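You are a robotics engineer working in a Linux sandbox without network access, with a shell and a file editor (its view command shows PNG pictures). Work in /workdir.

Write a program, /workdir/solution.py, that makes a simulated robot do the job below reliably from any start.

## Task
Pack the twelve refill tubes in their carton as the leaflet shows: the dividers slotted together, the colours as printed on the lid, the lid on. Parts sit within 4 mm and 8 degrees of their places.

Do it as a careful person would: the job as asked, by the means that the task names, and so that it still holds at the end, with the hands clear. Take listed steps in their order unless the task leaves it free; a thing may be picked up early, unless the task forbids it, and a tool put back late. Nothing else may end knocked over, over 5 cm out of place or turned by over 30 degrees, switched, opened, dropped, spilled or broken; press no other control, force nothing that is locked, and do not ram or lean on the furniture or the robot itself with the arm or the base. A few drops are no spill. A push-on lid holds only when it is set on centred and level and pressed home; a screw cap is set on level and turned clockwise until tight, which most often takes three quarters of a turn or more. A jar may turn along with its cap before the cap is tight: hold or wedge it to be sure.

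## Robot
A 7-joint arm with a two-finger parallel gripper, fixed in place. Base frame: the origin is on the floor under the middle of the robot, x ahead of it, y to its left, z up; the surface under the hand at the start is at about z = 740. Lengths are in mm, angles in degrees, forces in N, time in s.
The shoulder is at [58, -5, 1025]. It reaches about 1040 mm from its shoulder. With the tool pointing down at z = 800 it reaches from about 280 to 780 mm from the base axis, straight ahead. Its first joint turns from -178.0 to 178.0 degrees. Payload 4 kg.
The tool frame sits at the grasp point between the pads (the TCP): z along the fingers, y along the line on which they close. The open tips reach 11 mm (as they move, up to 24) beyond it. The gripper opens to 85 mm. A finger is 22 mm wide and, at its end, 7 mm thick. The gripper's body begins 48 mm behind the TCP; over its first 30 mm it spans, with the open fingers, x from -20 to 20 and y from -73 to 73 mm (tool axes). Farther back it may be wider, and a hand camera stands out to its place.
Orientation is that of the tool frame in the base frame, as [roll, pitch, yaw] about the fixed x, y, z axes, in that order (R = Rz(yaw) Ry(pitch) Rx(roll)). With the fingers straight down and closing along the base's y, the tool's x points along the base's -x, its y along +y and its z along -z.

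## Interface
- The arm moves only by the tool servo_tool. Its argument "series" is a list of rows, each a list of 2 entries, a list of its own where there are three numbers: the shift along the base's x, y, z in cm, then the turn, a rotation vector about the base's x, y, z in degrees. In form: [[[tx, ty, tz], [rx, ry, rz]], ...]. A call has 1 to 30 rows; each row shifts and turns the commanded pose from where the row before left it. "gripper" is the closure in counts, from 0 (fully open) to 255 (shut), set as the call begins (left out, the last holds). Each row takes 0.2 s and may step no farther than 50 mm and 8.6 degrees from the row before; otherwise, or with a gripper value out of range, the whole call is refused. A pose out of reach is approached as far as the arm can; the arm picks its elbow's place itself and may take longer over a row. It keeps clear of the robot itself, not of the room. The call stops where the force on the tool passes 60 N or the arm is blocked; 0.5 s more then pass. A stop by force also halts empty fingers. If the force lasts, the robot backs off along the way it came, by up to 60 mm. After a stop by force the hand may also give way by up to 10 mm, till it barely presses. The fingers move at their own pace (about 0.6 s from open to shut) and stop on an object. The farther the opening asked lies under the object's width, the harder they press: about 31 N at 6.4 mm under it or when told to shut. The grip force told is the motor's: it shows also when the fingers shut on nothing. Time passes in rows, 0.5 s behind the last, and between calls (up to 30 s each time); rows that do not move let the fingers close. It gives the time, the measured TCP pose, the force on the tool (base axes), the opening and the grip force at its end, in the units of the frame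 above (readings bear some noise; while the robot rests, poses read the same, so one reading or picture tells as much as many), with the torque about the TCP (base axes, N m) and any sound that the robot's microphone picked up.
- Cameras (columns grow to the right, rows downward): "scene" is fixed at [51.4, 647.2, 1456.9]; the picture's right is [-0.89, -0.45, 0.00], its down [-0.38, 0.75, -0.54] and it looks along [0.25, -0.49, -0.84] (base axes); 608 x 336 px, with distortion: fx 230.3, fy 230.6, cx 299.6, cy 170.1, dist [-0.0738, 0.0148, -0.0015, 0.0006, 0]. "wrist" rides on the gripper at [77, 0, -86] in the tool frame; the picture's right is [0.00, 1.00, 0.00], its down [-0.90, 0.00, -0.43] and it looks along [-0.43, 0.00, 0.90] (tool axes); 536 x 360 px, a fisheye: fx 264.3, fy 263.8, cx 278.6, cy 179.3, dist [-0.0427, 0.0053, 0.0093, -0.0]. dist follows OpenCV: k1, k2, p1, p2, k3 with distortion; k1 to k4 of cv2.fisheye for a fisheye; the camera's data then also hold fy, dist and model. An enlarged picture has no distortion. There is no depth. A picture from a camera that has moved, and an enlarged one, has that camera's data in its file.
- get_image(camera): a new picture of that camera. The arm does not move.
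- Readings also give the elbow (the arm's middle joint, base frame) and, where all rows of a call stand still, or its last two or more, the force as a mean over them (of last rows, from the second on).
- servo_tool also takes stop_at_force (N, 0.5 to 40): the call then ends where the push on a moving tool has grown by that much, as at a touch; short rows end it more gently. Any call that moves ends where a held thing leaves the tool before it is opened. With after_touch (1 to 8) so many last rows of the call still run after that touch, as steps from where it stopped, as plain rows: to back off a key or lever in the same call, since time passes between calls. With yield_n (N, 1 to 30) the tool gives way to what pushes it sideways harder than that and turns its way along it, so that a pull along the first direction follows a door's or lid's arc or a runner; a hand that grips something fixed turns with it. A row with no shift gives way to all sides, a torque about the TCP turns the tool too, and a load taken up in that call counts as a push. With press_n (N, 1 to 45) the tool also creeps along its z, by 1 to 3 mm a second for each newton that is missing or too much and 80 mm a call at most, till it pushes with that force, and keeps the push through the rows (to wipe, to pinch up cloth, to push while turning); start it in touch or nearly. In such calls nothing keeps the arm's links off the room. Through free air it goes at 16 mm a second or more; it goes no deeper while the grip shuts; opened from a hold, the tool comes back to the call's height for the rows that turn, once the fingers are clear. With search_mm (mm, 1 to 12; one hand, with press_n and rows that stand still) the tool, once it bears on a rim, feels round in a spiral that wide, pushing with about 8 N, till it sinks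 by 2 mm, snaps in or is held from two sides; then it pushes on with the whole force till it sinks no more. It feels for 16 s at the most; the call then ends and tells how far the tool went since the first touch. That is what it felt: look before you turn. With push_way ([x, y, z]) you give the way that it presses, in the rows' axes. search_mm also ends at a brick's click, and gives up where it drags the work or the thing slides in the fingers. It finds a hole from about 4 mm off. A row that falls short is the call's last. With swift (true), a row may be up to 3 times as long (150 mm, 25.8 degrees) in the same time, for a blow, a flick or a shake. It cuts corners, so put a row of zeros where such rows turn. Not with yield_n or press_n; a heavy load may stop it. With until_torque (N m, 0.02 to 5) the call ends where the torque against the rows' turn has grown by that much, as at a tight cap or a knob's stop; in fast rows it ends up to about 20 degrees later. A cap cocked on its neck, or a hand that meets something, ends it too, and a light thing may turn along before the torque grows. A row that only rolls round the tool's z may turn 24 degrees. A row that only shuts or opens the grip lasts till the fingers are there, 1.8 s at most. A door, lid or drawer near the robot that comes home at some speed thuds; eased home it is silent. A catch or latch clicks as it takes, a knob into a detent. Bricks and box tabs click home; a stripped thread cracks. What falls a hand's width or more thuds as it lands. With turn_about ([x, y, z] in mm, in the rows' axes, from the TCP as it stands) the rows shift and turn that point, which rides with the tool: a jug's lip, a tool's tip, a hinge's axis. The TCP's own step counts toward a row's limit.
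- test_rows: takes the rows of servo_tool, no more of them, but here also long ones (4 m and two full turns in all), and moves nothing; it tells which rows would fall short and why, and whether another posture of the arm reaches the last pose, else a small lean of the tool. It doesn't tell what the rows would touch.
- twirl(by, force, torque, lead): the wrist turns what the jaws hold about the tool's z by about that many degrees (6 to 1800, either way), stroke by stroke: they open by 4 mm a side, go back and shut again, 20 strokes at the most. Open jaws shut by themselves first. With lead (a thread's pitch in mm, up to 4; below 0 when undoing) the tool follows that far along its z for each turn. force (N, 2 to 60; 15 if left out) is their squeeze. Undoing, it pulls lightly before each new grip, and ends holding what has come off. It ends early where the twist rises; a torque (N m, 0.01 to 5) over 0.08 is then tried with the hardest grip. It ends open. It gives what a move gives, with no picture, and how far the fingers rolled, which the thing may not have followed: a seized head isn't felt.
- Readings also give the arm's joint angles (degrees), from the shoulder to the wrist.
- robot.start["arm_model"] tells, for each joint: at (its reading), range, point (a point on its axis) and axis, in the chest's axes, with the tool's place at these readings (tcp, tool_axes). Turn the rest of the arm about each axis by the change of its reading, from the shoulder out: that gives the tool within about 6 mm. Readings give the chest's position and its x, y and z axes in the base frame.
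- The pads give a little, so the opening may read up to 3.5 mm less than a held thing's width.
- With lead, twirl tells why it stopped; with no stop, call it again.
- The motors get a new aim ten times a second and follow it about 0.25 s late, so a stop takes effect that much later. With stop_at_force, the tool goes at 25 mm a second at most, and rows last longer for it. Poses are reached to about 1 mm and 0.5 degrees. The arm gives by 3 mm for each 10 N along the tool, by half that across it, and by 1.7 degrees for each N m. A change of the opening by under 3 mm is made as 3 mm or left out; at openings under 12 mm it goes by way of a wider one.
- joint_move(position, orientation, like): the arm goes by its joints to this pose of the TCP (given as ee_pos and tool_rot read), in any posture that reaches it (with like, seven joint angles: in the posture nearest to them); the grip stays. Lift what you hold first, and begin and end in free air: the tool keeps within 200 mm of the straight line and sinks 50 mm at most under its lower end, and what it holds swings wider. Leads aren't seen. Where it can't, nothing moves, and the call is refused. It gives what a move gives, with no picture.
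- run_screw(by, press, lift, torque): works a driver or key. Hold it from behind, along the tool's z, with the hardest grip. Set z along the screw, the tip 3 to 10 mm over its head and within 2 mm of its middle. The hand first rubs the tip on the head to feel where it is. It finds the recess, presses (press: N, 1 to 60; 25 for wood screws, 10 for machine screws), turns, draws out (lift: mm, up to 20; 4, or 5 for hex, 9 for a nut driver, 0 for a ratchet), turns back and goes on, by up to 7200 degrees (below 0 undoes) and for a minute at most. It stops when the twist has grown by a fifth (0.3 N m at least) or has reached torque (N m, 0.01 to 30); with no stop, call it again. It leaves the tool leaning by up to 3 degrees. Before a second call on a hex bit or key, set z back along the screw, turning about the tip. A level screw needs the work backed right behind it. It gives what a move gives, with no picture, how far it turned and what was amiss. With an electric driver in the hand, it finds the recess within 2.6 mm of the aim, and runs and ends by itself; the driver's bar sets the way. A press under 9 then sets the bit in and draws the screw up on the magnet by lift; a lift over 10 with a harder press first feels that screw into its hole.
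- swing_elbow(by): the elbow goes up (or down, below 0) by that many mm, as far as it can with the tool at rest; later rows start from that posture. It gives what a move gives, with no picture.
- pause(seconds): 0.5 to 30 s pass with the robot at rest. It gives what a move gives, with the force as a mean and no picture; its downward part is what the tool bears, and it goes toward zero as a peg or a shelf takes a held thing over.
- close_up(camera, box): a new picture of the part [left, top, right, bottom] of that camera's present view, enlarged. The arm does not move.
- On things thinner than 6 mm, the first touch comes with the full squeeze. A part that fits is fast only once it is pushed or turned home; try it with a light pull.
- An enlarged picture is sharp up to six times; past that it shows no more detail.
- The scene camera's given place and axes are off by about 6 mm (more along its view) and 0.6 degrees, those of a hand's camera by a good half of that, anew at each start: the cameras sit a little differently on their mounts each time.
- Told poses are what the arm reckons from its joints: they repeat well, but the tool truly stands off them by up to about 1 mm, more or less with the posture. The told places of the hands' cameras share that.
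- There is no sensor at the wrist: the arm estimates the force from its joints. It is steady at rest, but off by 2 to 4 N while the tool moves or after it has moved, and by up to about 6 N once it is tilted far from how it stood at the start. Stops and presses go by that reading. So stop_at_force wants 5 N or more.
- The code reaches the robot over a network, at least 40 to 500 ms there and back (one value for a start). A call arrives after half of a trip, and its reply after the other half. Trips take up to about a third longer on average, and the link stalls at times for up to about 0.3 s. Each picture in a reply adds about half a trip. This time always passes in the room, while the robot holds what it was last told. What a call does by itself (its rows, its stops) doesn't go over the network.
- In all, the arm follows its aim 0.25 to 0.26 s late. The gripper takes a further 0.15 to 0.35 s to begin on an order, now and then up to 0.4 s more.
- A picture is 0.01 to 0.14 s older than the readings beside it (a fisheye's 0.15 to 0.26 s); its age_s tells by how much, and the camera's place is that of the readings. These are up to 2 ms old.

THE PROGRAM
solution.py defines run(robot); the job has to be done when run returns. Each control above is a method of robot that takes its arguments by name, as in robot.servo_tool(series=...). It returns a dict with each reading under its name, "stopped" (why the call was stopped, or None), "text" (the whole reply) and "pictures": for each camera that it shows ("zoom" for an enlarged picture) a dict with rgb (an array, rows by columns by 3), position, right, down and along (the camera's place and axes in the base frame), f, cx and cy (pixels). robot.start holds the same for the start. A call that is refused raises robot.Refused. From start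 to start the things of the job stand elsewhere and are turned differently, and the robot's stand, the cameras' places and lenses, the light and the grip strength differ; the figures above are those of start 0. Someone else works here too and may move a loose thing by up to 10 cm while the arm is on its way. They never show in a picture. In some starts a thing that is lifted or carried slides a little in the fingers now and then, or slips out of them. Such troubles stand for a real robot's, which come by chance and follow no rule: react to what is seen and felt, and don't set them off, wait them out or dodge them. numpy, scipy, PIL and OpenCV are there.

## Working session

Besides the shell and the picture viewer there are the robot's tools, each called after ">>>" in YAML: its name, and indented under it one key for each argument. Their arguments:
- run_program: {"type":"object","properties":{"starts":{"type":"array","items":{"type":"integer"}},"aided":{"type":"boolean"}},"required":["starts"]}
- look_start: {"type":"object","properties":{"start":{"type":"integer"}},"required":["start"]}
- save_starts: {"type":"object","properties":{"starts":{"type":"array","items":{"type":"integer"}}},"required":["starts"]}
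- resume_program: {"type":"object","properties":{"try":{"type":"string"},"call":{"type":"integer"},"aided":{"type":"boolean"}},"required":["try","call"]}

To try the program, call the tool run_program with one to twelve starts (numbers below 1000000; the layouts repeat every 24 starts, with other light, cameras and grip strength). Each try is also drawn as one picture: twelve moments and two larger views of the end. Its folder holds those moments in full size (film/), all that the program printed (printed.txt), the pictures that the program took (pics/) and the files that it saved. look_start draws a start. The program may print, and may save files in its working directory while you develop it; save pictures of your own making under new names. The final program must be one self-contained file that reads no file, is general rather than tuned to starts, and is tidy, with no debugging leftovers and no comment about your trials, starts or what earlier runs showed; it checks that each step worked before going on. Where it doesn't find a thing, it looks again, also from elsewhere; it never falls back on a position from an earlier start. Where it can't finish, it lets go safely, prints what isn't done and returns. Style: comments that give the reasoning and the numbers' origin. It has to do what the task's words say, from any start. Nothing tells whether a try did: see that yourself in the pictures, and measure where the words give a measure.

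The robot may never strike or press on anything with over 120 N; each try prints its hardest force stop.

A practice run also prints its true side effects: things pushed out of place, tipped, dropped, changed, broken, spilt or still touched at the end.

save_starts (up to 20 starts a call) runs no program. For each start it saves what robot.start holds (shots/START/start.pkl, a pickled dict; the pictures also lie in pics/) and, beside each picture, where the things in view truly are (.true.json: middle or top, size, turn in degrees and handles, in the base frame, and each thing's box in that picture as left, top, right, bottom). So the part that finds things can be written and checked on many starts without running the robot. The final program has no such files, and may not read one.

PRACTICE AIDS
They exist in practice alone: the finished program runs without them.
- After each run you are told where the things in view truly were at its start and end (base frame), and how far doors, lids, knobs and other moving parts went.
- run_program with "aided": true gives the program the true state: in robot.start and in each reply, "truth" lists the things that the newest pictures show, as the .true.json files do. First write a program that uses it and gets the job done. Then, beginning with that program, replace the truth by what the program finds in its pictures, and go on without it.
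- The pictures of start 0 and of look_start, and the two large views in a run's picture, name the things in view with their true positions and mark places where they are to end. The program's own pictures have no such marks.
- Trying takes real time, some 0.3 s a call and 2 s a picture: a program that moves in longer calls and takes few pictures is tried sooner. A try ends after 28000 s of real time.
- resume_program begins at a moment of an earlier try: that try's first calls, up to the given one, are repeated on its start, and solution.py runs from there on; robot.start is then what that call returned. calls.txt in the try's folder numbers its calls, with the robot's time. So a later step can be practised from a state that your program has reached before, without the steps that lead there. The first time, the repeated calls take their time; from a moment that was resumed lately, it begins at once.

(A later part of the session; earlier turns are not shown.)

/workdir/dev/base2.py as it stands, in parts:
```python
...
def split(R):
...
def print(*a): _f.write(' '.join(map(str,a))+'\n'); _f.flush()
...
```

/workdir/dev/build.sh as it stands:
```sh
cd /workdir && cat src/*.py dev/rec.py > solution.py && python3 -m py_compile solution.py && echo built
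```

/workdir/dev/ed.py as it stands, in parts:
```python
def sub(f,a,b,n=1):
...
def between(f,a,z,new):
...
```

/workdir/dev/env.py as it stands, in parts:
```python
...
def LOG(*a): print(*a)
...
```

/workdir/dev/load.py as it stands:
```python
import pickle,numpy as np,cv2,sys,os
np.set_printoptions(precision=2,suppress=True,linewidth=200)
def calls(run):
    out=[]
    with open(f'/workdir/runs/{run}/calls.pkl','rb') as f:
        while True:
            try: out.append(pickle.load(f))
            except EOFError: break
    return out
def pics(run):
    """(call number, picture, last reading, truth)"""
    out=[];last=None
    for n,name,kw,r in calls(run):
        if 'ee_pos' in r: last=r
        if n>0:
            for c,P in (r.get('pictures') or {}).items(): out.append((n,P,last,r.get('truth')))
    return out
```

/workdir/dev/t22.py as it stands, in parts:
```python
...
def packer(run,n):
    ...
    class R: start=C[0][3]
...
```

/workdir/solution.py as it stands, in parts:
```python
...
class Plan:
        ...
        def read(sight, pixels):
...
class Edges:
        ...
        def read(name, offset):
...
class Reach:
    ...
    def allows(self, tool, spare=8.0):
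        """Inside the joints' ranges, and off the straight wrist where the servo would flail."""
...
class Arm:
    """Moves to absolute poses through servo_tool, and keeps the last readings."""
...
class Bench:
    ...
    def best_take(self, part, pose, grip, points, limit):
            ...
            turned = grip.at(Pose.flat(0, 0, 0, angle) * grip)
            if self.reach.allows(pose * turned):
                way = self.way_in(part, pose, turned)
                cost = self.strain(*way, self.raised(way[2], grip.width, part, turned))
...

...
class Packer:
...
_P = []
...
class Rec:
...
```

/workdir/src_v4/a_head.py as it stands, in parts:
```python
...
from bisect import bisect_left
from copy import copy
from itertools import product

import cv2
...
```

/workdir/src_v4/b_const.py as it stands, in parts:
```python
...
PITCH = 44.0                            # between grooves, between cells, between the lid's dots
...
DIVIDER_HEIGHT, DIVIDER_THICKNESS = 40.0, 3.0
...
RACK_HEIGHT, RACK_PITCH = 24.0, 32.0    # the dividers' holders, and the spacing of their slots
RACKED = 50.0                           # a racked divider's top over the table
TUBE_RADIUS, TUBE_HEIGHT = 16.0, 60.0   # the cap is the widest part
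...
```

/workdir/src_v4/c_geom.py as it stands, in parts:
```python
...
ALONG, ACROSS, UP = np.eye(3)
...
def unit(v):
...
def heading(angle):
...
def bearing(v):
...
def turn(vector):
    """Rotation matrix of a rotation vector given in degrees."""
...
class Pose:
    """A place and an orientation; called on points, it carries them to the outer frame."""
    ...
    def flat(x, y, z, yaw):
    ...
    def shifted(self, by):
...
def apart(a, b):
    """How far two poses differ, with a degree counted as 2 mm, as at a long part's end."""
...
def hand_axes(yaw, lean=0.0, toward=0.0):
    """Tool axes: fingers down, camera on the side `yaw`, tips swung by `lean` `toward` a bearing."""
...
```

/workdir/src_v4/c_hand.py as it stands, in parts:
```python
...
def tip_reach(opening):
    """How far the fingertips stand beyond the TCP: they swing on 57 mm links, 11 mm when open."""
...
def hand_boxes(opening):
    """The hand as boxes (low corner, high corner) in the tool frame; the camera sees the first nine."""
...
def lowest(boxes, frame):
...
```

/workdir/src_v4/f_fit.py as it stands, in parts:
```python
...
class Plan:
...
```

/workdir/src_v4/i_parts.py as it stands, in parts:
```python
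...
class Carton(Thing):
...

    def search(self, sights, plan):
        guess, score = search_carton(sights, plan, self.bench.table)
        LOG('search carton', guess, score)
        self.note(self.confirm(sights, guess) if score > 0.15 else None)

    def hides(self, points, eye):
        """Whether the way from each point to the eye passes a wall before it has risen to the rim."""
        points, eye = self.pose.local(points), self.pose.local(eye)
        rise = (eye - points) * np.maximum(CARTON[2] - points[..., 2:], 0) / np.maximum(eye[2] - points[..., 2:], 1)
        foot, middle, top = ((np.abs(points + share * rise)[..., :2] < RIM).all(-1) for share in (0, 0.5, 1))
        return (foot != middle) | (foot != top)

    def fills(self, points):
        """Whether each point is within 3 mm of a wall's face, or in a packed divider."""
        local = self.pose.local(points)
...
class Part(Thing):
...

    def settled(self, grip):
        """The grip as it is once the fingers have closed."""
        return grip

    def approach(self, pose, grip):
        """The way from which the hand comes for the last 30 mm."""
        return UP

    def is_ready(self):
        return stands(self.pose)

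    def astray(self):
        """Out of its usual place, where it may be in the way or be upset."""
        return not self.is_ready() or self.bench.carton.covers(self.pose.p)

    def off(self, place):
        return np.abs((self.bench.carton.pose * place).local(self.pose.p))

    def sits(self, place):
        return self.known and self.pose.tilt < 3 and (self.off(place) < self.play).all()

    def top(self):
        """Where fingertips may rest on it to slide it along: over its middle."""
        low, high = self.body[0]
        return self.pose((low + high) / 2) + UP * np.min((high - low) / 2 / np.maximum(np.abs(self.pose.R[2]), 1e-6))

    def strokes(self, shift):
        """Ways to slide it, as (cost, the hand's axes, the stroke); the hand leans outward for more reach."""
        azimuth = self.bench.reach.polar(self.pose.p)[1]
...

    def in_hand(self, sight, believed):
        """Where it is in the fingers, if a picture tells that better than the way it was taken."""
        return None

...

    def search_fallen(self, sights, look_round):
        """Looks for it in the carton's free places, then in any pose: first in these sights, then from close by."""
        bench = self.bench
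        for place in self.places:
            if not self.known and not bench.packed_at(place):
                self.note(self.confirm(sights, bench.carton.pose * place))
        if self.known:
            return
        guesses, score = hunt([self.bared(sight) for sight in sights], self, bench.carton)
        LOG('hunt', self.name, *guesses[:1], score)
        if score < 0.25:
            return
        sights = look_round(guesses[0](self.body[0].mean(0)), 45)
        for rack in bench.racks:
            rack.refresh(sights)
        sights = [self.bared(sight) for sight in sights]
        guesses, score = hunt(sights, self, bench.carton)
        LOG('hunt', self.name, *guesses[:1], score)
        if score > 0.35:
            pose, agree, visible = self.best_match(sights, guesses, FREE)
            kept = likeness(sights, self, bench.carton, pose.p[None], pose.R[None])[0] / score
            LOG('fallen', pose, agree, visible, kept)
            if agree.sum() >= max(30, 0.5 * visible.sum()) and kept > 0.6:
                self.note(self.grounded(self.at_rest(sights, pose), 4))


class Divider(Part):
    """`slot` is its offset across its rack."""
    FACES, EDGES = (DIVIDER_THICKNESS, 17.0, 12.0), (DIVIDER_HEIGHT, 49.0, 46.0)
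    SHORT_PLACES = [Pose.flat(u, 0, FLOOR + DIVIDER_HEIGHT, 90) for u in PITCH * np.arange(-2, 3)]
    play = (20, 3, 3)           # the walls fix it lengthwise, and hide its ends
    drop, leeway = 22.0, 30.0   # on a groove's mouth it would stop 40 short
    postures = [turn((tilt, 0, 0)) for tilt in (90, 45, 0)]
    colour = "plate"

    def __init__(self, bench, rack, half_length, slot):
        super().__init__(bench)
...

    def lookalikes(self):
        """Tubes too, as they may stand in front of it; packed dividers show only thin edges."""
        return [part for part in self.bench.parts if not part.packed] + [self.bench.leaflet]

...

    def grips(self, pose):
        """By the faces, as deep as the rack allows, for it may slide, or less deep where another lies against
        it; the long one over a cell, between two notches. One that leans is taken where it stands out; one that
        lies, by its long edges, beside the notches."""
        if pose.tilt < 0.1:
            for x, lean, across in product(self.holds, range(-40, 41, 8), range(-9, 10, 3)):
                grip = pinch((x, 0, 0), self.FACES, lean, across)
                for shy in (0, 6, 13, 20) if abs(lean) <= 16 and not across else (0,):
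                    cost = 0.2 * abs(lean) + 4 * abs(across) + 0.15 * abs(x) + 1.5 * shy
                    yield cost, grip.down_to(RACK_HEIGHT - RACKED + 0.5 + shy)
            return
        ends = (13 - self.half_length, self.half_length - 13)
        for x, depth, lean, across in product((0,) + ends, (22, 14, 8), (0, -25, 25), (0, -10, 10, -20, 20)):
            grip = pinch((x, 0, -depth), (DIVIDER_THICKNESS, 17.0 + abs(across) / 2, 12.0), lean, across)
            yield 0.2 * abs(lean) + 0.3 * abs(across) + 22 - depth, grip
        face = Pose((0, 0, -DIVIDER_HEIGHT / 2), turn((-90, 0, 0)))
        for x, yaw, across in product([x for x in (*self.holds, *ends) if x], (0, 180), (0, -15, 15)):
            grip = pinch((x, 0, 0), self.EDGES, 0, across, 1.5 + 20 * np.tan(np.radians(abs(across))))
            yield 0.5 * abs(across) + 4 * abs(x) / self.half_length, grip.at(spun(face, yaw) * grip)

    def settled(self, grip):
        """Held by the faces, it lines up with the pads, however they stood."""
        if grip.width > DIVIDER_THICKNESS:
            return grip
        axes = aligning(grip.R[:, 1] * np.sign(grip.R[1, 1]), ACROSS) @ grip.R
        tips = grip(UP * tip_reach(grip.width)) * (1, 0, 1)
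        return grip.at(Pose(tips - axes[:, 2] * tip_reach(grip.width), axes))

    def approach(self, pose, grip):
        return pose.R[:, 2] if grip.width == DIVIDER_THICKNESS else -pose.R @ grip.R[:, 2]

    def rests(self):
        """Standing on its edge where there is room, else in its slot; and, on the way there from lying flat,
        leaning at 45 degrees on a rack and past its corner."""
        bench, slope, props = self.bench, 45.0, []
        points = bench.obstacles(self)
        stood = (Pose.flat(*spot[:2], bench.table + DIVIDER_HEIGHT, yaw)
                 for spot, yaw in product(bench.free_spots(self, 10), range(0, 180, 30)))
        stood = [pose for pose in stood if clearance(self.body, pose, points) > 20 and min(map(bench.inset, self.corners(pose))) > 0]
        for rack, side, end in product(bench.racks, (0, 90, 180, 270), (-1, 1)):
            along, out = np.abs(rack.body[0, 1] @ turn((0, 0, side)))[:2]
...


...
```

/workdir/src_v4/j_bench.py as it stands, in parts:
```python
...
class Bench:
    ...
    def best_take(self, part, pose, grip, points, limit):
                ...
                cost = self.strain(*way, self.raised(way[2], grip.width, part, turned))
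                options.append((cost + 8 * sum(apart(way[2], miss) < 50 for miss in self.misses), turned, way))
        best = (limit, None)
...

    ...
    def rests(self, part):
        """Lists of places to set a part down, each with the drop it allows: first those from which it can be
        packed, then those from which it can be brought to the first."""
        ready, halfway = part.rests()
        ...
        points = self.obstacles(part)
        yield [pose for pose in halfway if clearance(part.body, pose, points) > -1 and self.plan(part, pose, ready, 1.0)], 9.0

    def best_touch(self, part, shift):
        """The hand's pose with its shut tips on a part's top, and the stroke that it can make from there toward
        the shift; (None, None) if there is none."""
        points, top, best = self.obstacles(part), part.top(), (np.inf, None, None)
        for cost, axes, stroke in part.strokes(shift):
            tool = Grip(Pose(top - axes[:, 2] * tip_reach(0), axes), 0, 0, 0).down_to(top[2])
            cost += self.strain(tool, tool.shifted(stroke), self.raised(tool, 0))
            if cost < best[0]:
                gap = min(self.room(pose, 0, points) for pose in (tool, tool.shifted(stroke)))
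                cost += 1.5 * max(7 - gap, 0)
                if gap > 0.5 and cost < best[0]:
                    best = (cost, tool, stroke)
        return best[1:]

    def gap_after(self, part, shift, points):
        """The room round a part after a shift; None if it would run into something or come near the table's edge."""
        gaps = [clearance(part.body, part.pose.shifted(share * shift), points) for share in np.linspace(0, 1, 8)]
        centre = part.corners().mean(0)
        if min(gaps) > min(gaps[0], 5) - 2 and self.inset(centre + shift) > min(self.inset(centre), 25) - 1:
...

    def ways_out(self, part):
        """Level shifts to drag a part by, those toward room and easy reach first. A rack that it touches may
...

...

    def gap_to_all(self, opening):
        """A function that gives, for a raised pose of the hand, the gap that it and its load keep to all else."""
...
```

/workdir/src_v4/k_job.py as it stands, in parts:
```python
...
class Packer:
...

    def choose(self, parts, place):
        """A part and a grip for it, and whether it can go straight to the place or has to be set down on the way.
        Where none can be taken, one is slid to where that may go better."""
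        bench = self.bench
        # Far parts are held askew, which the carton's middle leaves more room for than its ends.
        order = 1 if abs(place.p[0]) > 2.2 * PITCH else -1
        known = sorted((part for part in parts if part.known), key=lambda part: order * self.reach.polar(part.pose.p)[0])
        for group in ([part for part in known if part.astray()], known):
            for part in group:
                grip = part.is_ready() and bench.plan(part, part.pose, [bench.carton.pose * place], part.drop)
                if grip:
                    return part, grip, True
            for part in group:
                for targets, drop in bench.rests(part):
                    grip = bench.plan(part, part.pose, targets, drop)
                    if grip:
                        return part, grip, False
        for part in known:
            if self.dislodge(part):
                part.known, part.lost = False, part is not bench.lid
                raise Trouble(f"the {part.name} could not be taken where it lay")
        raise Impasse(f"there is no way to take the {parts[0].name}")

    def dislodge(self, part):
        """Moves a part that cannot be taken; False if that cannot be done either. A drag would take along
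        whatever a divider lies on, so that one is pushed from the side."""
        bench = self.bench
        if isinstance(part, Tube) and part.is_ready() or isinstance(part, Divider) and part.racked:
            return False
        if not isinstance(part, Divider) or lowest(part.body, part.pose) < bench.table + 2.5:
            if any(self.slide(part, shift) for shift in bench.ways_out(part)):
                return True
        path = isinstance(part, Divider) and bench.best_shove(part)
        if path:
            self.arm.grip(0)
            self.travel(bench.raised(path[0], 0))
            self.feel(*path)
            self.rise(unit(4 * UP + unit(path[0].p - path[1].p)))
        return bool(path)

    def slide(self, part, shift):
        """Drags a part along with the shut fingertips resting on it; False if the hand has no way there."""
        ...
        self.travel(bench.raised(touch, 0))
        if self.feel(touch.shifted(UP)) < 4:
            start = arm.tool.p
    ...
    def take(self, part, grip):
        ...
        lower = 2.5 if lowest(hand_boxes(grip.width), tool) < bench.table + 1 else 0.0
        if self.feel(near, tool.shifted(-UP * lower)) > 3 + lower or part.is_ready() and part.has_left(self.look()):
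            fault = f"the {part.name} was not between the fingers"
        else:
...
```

```bash
cd /workdir/dev; cat ed.py; cat > e1.py <<'E'
from ed import *
sub('a_head','from copy import copy\n','from copy import copy\nfrom functools import cached_property\n')
# ---- parts
between('i_parts','    def top(self):\n        """Where fingertips','    def in_hand(self, sight, believed):\n        """Where it is in','''    def tops(self):
        """Points that fingertips may rest over to slide it along, each with a cost."""
        return [(0.0, self.pose(self.body[0].mean(0)))]

    def strokes(self, shift):
        """Ways to slide it, as (cost, the hand's axes, the stroke). The hand leans outward for more reach, or
        away from what the part is drawn off."""
        towards = self.bench.reach.polar(self.pose.p)[1], bearing(-shift)
        for yaw, (lean, toward) in product(range(0, 360, 15), [(0, 0), *product(range(10, 61, 10), towards)]):
            yield 0.5 * lean, hand_axes(bearing(shift) + yaw, lean, toward), shift

    def asides(self):
        """Poses to let go of it in when nothing better can be reached, to be taken anew from where it falls."""
        return []

''')
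between('i_parts','    def search_fallen(self, sights, look_round):','class Divider(Part):','''    def search_fallen(self, sights, look_round):
        self.search_places(sights)
        if not self.known:
            self.search_anyhow(sights, look_round)

    def search_places(self, sights):
        """It may have fallen into one of the carton's free places."""
        for place in self.places:
            if not self.known and not self.bench.packed_at(place):
                self.note(self.confirm(sights, self.bench.carton.pose * place))

    def search_anyhow(self, sights, look_round):
        """Looks for it in any pose: first in these sights, then from close by."""
        bench = self.bench
        guesses, score = hunt([self.bared(sight) for sight in sights], self, bench.carton)
        LOG('hunt', self.name, *guesses[:1], score)
        if score < 0.25:
            return
        sights = look_round(guesses[0](self.body[0].mean(0)), 45)
        for rack in bench.racks:
            rack.refresh(sights)
        sights = [self.bared(sight) for sight in sights]
        guesses, score = hunt(sights, self, bench.carton)
        LOG('hunt', self.name, *guesses[:1], score)
        if score > 0.3:
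            pose, agree, visible = self.best_match(sights, guesses, FREE)
            kept = self.likeness(sights, pose) / score
            LOG('fallen', pose, agree, visible, kept)
            if agree.sum() >= max(30, 0.5 * visible.sum()) and kept > 0.6:
                self.note(self.grounded(self.at_rest(sights, pose), 4))

    def likeness(self, sights, pose):
        return likeness(sights, self, self.bench.carton, pose.p[None], pose.R[None])[0]


''')
between('i_parts','    def search(self, sights, plan):\n        if self.racked:','    def lookalikes(self):\n        """Tubes too','''    def search(self, sights, plan):
        """The edge of one that lies looks like the top of one that stands; after a fall its face has to show too."""
        if self.racked:
            self.rack.search(sights, plan)
            return
        pose = self.confirm(sights, self.in_slot() if self.lost else self.pose)
        self.note(None if pose and self.lost and self.likeness([self.bared(s) for s in sights], pose) < 0.3 else pose)

    def search_fallen(self, sights, look_round):
        """In a groove its face hardly shows, so it is only taken to be there if it is seen nowhere else."""
        self.search_anyhow(sights, look_round)
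        self.search_places(sights)

''')
between('i_parts','    def grips(self, pose):\n        """By the faces, as deep','    def settled(self, grip):\n        """Held by the faces','''    def grips(self, pose):
        """By the faces, as deep as the rack allows, for it may slide, or less deep where another lies against
        it; the long one over a cell, between two notches."""
        if pose.tilt > 0.1:
            yield from self.odd_grips
            return
        for x, lean, across in product(self.holds, range(-40, 41, 8), range(-9, 10, 3)):
            grip = pinch((x, 0, 0), self.FACES, lean, across)
            for shy in (0, 6, 13, 20) if abs(lean) <= 16 and not across else (0,):
                cost = 0.2 * abs(lean) + 4 * abs(across) + 0.15 * abs(x) + 1.5 * shy
                yield cost, grip.down_to(RACK_HEIGHT - RACKED + 0.5 + shy)

    @cached_property
    def odd_grips(self):
        """One that leans is taken by its faces, from any side where it stands out, with the tips 5 mm or more
        inside its border; one that lies, by its long edges, beside the notches."""
        grips, length, ends = [], self.half_length, (13 - self.half_length, self.half_length - 13)
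        entries = [*product((0, *ends), (0, -DIVIDER_HEIGHT)), *product((-length, length), DIVIDER_HEIGHT * np.array([0, -0.5, -1]))]
        for (x, z), lean, depth in product(entries, range(-180, 180, 20), (22, 14, 8)):
            entry = Pose((x, 0, z), turn((0, lean, 0)))
            if (np.abs(entry(-UP * depth) - self.body[0].mean(0)) < (length - 5, 1, DIVIDER_HEIGHT / 2 - 5)).all():
                for across in (0, -10, 10, -20, 20):
                    grip = pinch(-UP * depth, (DIVIDER_THICKNESS, 17.0 + abs(across) / 2, 12.0), 0, across)
                    grips.append((0.15 * abs(lean) + 0.3 * abs(across) + 22 - depth, grip.at(entry * grip)))
        face = Pose((0, 0, -DIVIDER_HEIGHT / 2), turn((-90, 0, 0)))
        for x, yaw, lean, across in product([x for x in (*self.holds, *ends) if x], (0, 180), (0, -20, 20, -40, 40), (0, -15, 15)):
            beyond = 1.5 + 20 * np.tan(np.radians(abs(across))) + 0.1 * abs(lean)
            grip = pinch((x, 0, 0), self.EDGES, lean, across, beyond)
            grips.append((0.3 * abs(lean) + 0.5 * abs(across) + 4 * abs(x) / length, grip.at(spun(face, yaw) * grip)))
        return [(cost, grip) for cost, grip in grips if clearance(hand_boxes(grip.width)[8:], grip, self.shape) > 3]

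    def tops(self):
        spots = product((0, -self.half_length / 2, self.half_length / 2), (0, -10, 10, -20, 20))
        return [(0.2 * abs(x) + 0.3 * abs(z), self.pose((x, 0, z - DIVIDER_HEIGHT / 2))) for x, z in spots]

''')
between('i_parts','    def approach(self, pose, grip):\n        return pose.R[:, 2] if','    def rests(self):\n        """Standing on its edge','''    def approach(self, pose, grip):
        """Straight up out of a slot; else along the fingers, and in its own plane if they take it by the faces."""
        if pose.tilt < 0.1:
            return UP
        return -pose.R @ unit(grip.R[:, 2] * (1, grip.width > DIVIDER_THICKNESS, 1))

    def clear_of_all(self, poses):
        points = self.bench.obstacles(self)
        return [pose for pose in poses
                if clearance(self.body, pose, points) > 20 and min(map(self.bench.inset, self.corners(pose))) > 0]

    def asides(self):
        """Flat, or with one edge on the table and leaning so far that it falls flat."""
        poses = []
        for spot, yaw, (slope, roll) in product(self.bench.free_spots(self, 3), range(0, 360, 45),
                                                [(0, 0), *product([55], range(0, 360, 45))]):
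            axes = turn((0, 0, yaw)) @ turn((90 - slope, 0, 0)) @ turn((0, roll, 0))
            poses.append(self.grounded(Pose(spot - axes @ self.body[0].mean(0), axes), np.inf))
        return self.clear_of_all(poses)

''')
sub('i_parts','''        points = bench.obstacles(self)
        stood = (Pose.flat(*spot[:2], bench.table + DIVIDER_HEIGHT, yaw)
                 for spot, yaw in product(bench.free_spots(self, 10), range(0, 180, 30)))
        stood = [pose for pose in stood if clearance(self.body, pose, points) > 20 and min(map(bench.inset, self.corners(pose))) > 0]
''','''        stood = self.clear_of_all(Pose.flat(*spot[:2], bench.table + DIVIDER_HEIGHT, yaw)
                                  for spot, yaw in product(bench.free_spots(self, 10), range(0, 180, 30)))
''')
between('i_parts','    def top(self):\n        """Beside the handle','    def in_hand(self, sight, believed):\n        """It may have slid','''    def tops(self):
        """Beside the handle, on the robot's side."""
        spots = self.pose([(0, -42, 0), (0, 42, 0), (-90, 0, 0), (90, 0, 0)])
        return [(0.0, min(spots, key=lambda spot: self.bench.reach.polar(spot)[0]))]

''')
sub('i_parts','''    def strokes(self, shift):
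        """A standing one tips''','''    def tops(self):
        return [(0.0, self.pose.p + UP * (TUBE_HEIGHT / 2 if stands(self.pose) else TUBE_RADIUS))]

    def strokes(self, shift):
        """A standing one tips''')
# ---- bench
sub('j_bench','''options.append((cost + 8 * sum(apart(way[2], miss) < 50 for miss in self.misses), turned, way))''',
 '''options.append((cost + sum(16 * np.exp(-apart(way[2], miss) / 30) for miss in self.misses), turned, way))''')
sub('j_bench','''        packed, then those from which it can be brought to the first."""''','''        packed, then those from which it can be brought to the first, then any."""''')
sub('j_bench','''self.plan(part, pose, ready, 1.0)], 9.0
''','''self.plan(part, pose, ready, 1.0)], 9.0
        yield part.asides(), 9.0

    def frees(self, part, shift):
        """Whether the part could be gripped after a shift."""
        pose, points = part.pose.shifted(shift), self.obstacles(part)
        return any(self.best_take(part, pose, grip, points, np.inf)[1] for _, grip in part.grips(pose))
''')
between('j_bench','    def best_touch(self, part, shift):','    def gap_after(','''    def best_touch(self, part, shift):
        """The hand's pose with its shut tips on top of a part, and the stroke that it can make from there toward
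        the shift; (None, None) if there is none."""
        points, own, boxes, best = self.obstacles(part), part.pose(part.shape), hand_boxes(0), (np.inf, None, None)
        options = [(off + cost, top, *way) for (off, top), (cost, *way) in product(part.tops(), part.strokes(shift))]
        for cost, top, axes, stroke in sorted(options, key=lambda option: option[0]):
            tool = Grip(Pose(top - axes[:, 2] * tip_reach(0), axes), 0, 0, 0).down_to(top[2])
            if cost >= best[0] or min(self.room(tool.shifted(UP * 12 + by), 0, points) for by in (0, stroke)) < 0:
                continue
            while clearance(boxes, tool, own) < -0.5:
                tool = tool.shifted(UP)
            gap = min(self.room(pose, 0, points) for pose in (tool, tool.shifted(stroke)))
            cost += self.strain(tool, tool.shifted(stroke), self.raised(tool, 0)) + 1.5 * max(7 - gap, 0)
            if gap > 0.5 and cost < best[0]:
                best = (cost, tool, stroke)
        return best[1:]

''')
between('j_bench','    def ways_out(self, part):','    def gap_to_all(','''    def on_rack(self, part):
        return any(clearance(rack.body, rack.pose, part.pose(part.shape)) < 4 for rack in self.racks if rack.pose)

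    def ways_out(self, part):
        """Level shifts to drag a part by: first those that free it, and of them those toward room and easy reach.
        A rack that it touches may come along, and has to stay within 50 mm."""
        points, centre, options = self.obstacles(part), part.corners().mean(0), []
        for length, angle in product((30,) if self.on_rack(part) else (70, 30), range(0, 360, 15)):
            shift = length * heading(self.carton.pose.yaw + angle)
            gap = self.gap_after(part, shift, points)
            if gap is not None:
                options.append((abs(self.reach.polar(centre + shift)[0] - 550) * length / 70 - min(gap, 40) - length, shift))
        shifts = [shift for _, shift in sorted(options, key=lambda option: option[0])]
        yield from (shift for shift in shifts[:12] if self.frees(part, shift))
        yield from shifts

    def best_shove(self, part):
        """Where the shut fingertips begin and end a push on a fallen divider's end; None if there is no room.
        Best is a push that frees it, as by a finger's width past its neighbours; then one that takes it right
        off what it lies on."""
        points, own, boxes = self.obstacles(part), part.pose(part.shape), hand_boxes(0)
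        azimuth, best = self.reach.polar(part.pose.p)[1], (np.inf, None)
        for side, length in product((-1, 1), (15, 27, 110)):
            way, end = unit(side * part.pose.R[:, 0] * (1, 1, 0)), part.pose((-side * part.half_length, 0, -DIVIDER_HEIGHT / 2))
            if self.gap_after(part, way * length, points) is None:
                continue
            worth = 15 if length > 100 else 0 if self.frees(part, way * length) else 60 - length
            leans = [(0, 0), *product((20, 40), (azimuth, bearing(way) - 90, bearing(way) + 90))]
            for aside, low, yaw, (lean, toward) in product((0, -8, 8, -16, 16), (12, 6, 1), range(0, 360, 90), leans):
                axes = hand_axes(bearing(way) + yaw, lean, toward)
                tips = end + aside * np.cross(UP, way)
                tool = Grip(Pose(tips - axes[:, 2] * tip_reach(0), axes), 0, 0, 0).down_to(end[2] - low)
                cost = worth + 0.3 * (abs(aside) + lean - low) + self.strain(tool, tool.shifted(way * length), self.raised(tool, 0))
                if cost < best[0] and clearance(boxes, tool, own) < -3:
                    back = next(by for by in range(100) if clearance(boxes, tool.shifted(-way * by), own) > 0)
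                    path = [tool.shifted(way * (by - back)) for by in np.linspace(-6, length, 8)]
                    gap = min(self.room(pose, 0, points) for pose in path)
                    if gap > 1 and cost + max(5 - gap, 0) < best[0]:
                        best = (cost + max(5 - gap, 0), (path[0], path[-1]))
        LOG('shove', part.pose, best[0], *(best[1] or ()))
        return best[1]

''')
# ---- job
between('k_job','    def choose(self, parts, place):','    def slide(self, part, shift):','''    def choose(self, parts, place):
        """A part and a grip for it, and whether it can go straight to the place or has to be set down on the way.
        Parts that have gone astray come first. One that cannot be taken is moved to where that may go better:
        at once if it is in the carton, else when there is no other."""
        bench = self.bench
        known = sorted((part for part in parts if part.known), key=lambda part: part.rank(place))
        inside = [part for part in known if bench.carton.covers(part.corners().mean(0))]
        for group, stuck in (([part for part in known if part.astray()], inside), (known, known)):
            for part in group:
                grip = part.is_ready() and bench.plan(part, part.pose, [bench.carton.pose * place], part.drop)
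                if grip:
                    return part, grip, True
            for part in group:
                for targets, drop in bench.rests(part) if bench.frees(part, np.zeros(3)) else ():
                    grip = bench.plan(part, part.pose, targets, drop)
                    if grip:
                        return part, grip, False
            for part in stuck:
                if self.dislodge(part):
                    part.known, part.lost = False, part is not bench.lid
                    raise Trouble(f"the {part.name} could not be taken where it lay")
        raise Impasse(f"there is no way to take the {parts[0].name}")

    def dislodge(self, part):
        """Moves a part that cannot be taken; False if that cannot be done either. A drag may take along the
        light rack that a divider lies on, so there a push is tried first."""
        bench = self.bench
        if isinstance(part, Tube) and part.is_ready() or isinstance(part, Divider) and part.racked:
            return False

        def drag():
            return any(self.slide(part, shift) for shift in bench.ways_out(part))

        def push():
            return isinstance(part, Divider) and self.shove(part)
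        return push() or drag() if bench.on_rack(part) or abs(part.pose.R[2, 1]) < 0.6 else drag() or push()

    def shove(self, part):
        """Pushes a divider along its length with the shut fingertips; False if the hand has no way there."""
        path = self.bench.best_shove(part)
        if path:
            self.arm.grip(0)
            self.travel(self.bench.raised(path[0], 0))
            self.feel(*path)
            self.rise(unit(4 * UP + unit(path[0].p - path[1].p)))
        return bool(path)

''')
sub('k_job','if self.feel(touch.shifted(UP)) < 4:','if self.feel(touch.shifted(UP)) < 6:')
sub('i_parts','''    def off(self, place):''','''    def rank(self, place):
        """Parts nearest the carton go first, so that none is carried over the others."""
        return np.linalg.norm(self.pose.p - self.bench.carton.pose.p)

    def off(self, place):''')
sub('i_parts','''    def tops(self):
        return [(0.0, self.pose.p + UP''','''    def rank(self, place):
        """Far ones are held askew, which the carton's middle leaves more room for than its ends."""
        return self.bench.reach.polar(self.pose.p)[0] * (1 if abs(place.p[0]) > 2.2 * PITCH else -1)

    def tops(self):
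        return [(0.0, self.pose.p + UP''')
sub('k_job','''        if self.feel(near, tool.shifted(-UP * lower)) > 3 + lower or part.is_ready() and part.has_left(self.look()):
''','''        short = self.feel(near, tool.shifted(-UP * lower)) - lower
        if 3 < short < part.depth_to_spare(grip):
            arm.straight(arm.tool.shifted(UP * 4))
            short = 0.0
        if short > 3 or part.is_ready() and part.has_left(self.look()):
''')
sub('i_parts','''    def approach(self, pose, grip):
        """The way from which''','''    def depth_to_spare(self, grip):
        """How far short of a grip the fingers may be stopped, by something lying beside it, and still take it."""
        return 0.0

    def approach(self, pose, grip):
        """The way from which''')
sub('i_parts','''    def approach(self, pose, grip):
        """Straight up out''','''    def depth_to_spare(self, grip):
        """Stopped by its top edge, they would be the whole depth short."""
        return -lowest(hand_boxes(grip.width), grip) - 10 if self.is_ready() else 0.0

    def approach(self, pose, grip):
        """Straight up out''')
E
python3 e1.py; cat > t62.py <<'E'
from t60 import *
import env
def opts(run,n,fix=None):
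    k,C=packer(run,n); b=k.bench; L=env.LOG; env.LOG=quiet
    for part in [p for p in b.parts if p.known and not p.packed and not p.is_ready()]:
        t=time.time(); print(run,n,part.name,part.pose,'normal z %.2f'%part.pose.R[2,1],'on rack',b.on_rack(part),len(list(part.grips(part.pose))))
        f=b.frees(part,np.zeros(3)); print('  frees',f,'%.1fs'%(time.time()-t))
        if f:
            for i,(T,d) in enumerate(b.rests(part)):
                g=b.plan(part,part.pose,T,d); print('  rest',i,len(T),g and (g.width,g(UP*tip_reach(g.width)).round(),g.R[:,2].round(2),'hand',(part.pose*g).R[:,2].round(2)),'%.1fs'%(time.time()-t))
                if g: break
        else:
            p=b.best_shove(part); print('  shove',p and (p[0].p.round(),p[1].p.round(),p[0].R[:,2].round(2)),'%.1fs'%(time.time()-t))
            for s in b.ways_out(part):
                tool,st=b.best_touch(part,s)
                if tool: print('  drag',s.round(),tool.p.round(),tool.R[:,2].round(2),b.frees(part,s),'%.1fs'%(time.time()-t)); break
            else: print('  no drag %.1fs'%(time.time()-t))
    env.LOG=L
if __name__=='__main__':
    t22.LOG=quiet
    for a in sys.argv[1:]:
        r,n=a.split(':'); opts(r,int(n))
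E
python3 t62.py 039_start5:62 039_start6:46 039_start1:63 039_start2:63 039_start2:91 039_start6:106
```

```text
def sub(f,a,b,n=1):
    f='/workdir/src/'+f+('' if f.endswith('.py') else '.py'); s=open(f).read(); assert s.count(a)>=1,(f,a); assert n!=1 or s.count(a)==1,(f,a,s.count(a)); open(f,'w').write(s.replace(a,b))
def between(f,a,z,new):
    f='/workdir/src/'+f+('' if f.endswith('.py') else '.py'); s=open(f).read(); i=s.index(a); j=s.index(z,i); open(f,'w').write(s[:i]+new+s[j:])
039_start5 62 short divider P[[549.9 268.9 781. ]|[-86.2  29.1  41.6]] normal z -0.71 on rack False 890
  frees True 2.7s
  rest 0 15 None 5.4s
  rest 1 7 None 19.7s
  rest 2 174 (40.0, array([-19.,   3., -20.]), array([ 0.34,  0.94, -0.  ]), 'hand', array([-0.42, -0.03, -0.91])) 20.4s
039_start6 46 short divider P[[127.9 566.5 780.5]|[-103.1    0.1   69.2]] normal z -0.69 on rack False 890
  frees False 2.4s
  shove (array([ 91., 528., 837.]), array([116., 550., 837.]), array([ 0.,  0., -1.])) 31.2s
  drag [ 62. -33.   0.] [142. 553. 817.] [ 0.  0. -1.] True 36.4s
039_start1 63 short divider P[[240.9 624.7 781.5]|[11.2  6.3 47.7]] normal z 0.22 on rack False 890
  frees False 1.7s
  shove (array([184., 581., 784.]), array([207., 605., 784.]), array([ 0.25, -0.23, -0.94])) 18.7s
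  drag [-66. -22.   0.] [226. 627. 805.] [ 0.32  0.11 -0.94] True 27.6s
039_start2 63 short divider P[[124.5 553.7 790.2]|[39.8 23.7 56.3]] normal z 0.70 on rack True 890
  frees False 3.2s
  shove (array([148., 621., 788.]), array([131., 593., 788.]), array([ 0.,  0., -1.])) 13.2s
  drag [-27. -14.   0.] [118. 557. 815.] [ 0.  0. -1.] True 24.8s
039_start2 91 short divider P[[126.2 554.  781.3]|[52.9 33.5 55.2]] normal z 0.86 on rack True 890
  frees False 3.1s
  shove (array([144., 624., 788.]), array([128., 595., 788.]), array([ 0.,  0., -1.])) 14.1s
  drag [-27. -14.   0.] [111. 562. 803.] [ 0.  0. -1.] True 23.9s
039_start6 106 short divider P[[ 61.5 567.  792.2]|[13.6 24.8 34.8]] normal z 0.34 on rack True 890
  frees True 0.2s
  rest 0 15 (3.0, array([  8.,   0., -21.]), array([ 0.34,  0.  , -0.94]), 'hand', array([-0.18,  0.29, -0.94])) 0.9s
039_start6 106 short divider P[[127.9 566.5 780.5]|[-103.1    0.1   69.2]] normal z -0.69 on rack False 890
  frees False 2.6s
  shove (array([ 91., 528., 837.]), array([116., 550., 837.]), array([ 0.,  0., -1.])) 9.2s
  drag [ 62. -33.   0.] [142. 553. 817.] [ 0.  0. -1.] True 14.7s
```

```bash
cd /workdir/dev; cat > e2.py <<'E'
from ed import *
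sub('j_bench','''            if self.reach.allows(pose * turned):
                way''','''            if (pose * turned).R[2, 2] < -0.4 and self.reach.allows(pose * turned):
                way''')
E
python3 e2.py; cat > drop1.py <<'E'

# ======== development only: opens the fingers once on the way, to practise the recovery
_DROP = dict(kind=Divider, which=(0, 0, 1, 1, 2, 3, 4, 5), rows=(4, 22), seed=SEED)
_st = {}
_ga = Rec.__getattr__
def _dropper(s, name):
    call = _ga(s, name)
    if name != 'servo_tool': return call
    def servo(**kw):
        b = _P[0].bench; part = b.held; rows = kw['series']
        if not _st:
            rng = np.random.default_rng(int(abs(sum(s.start['ee_pos'])) * 10) + int(s.start['pictures']['wrist']['rgb'].sum() % 1000) + _DROP['seed'])
            _st.update(k=int(rng.choice(_DROP['which'])), m=int(rng.integers(*_DROP['rows'])) if rng.random() < 0.6 else int(rng.integers(5, 10)), part=None)
        if (part is not None and isinstance(part, _DROP['kind']) and _st['part'] is None and set(kw) == {'series'} and len(rows) > 2
                and sum(p.packed for p in b.parts if isinstance(p, _DROP['kind'])) >= _st['k']):
            m = _st['m']
            if m >= len(rows): _st['m'] = m - len(rows)
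            else:
                _st['part'] = part
                if m: call(series=rows[:m])
                LOG('DROP', part.name)
                call(series=rows[m:m + 2], gripper=int(np.interp(b.grip.width + 5, (0, 2.9, 18.0, 33.3, 42.8, 85.1), (255, 245, 200, 155, 128, 0))))
                r = dict(call(series=[Arm.STILL], gripper=255)); r['stopped'] = 'dropped'
                return r
        return call(**kw)
    return servo
Rec.__getattr__ = _dropper
_install = Packer.install
def _inst(k, parts, place):
    if _st.get('part') and _st['part'].packed and not any(d.lost or d.pose and not d.packed and not d.racked for d in k.bench.dividers):
        raise Impasse('RECOVERED %s' % [int(d.packed) for d in k.bench.dividers])
    if parts and not isinstance(parts[0], (Divider, _DROP['kind'])) and _DROP['kind'] is Divider:
        raise Impasse('dividers done')
    _install(k, parts, place)
Packer.install = _inst
_pr = print
def _run2(robot, _r=run):
    import builtins
    out = []
    old = builtins.print
    builtins.print = lambda *a: out.append(' '.join(map(str, a)))
    try: _r(robot)
    finally:
        builtins.print = old
        print(len(out), 'lines;', [l for l in out if l.startswith('Stopped')])
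run = _run2
E
cat > h1.sh <<'E'
cd /workdir; sh dev/build.sh; sed "s/SEED/${1:-0}/" dev/drop1.py >> solution.py; python3 -c "import ast;ast.parse(open('solution.py').read())"
E
sh h1.sh 0
```

```text
built
```

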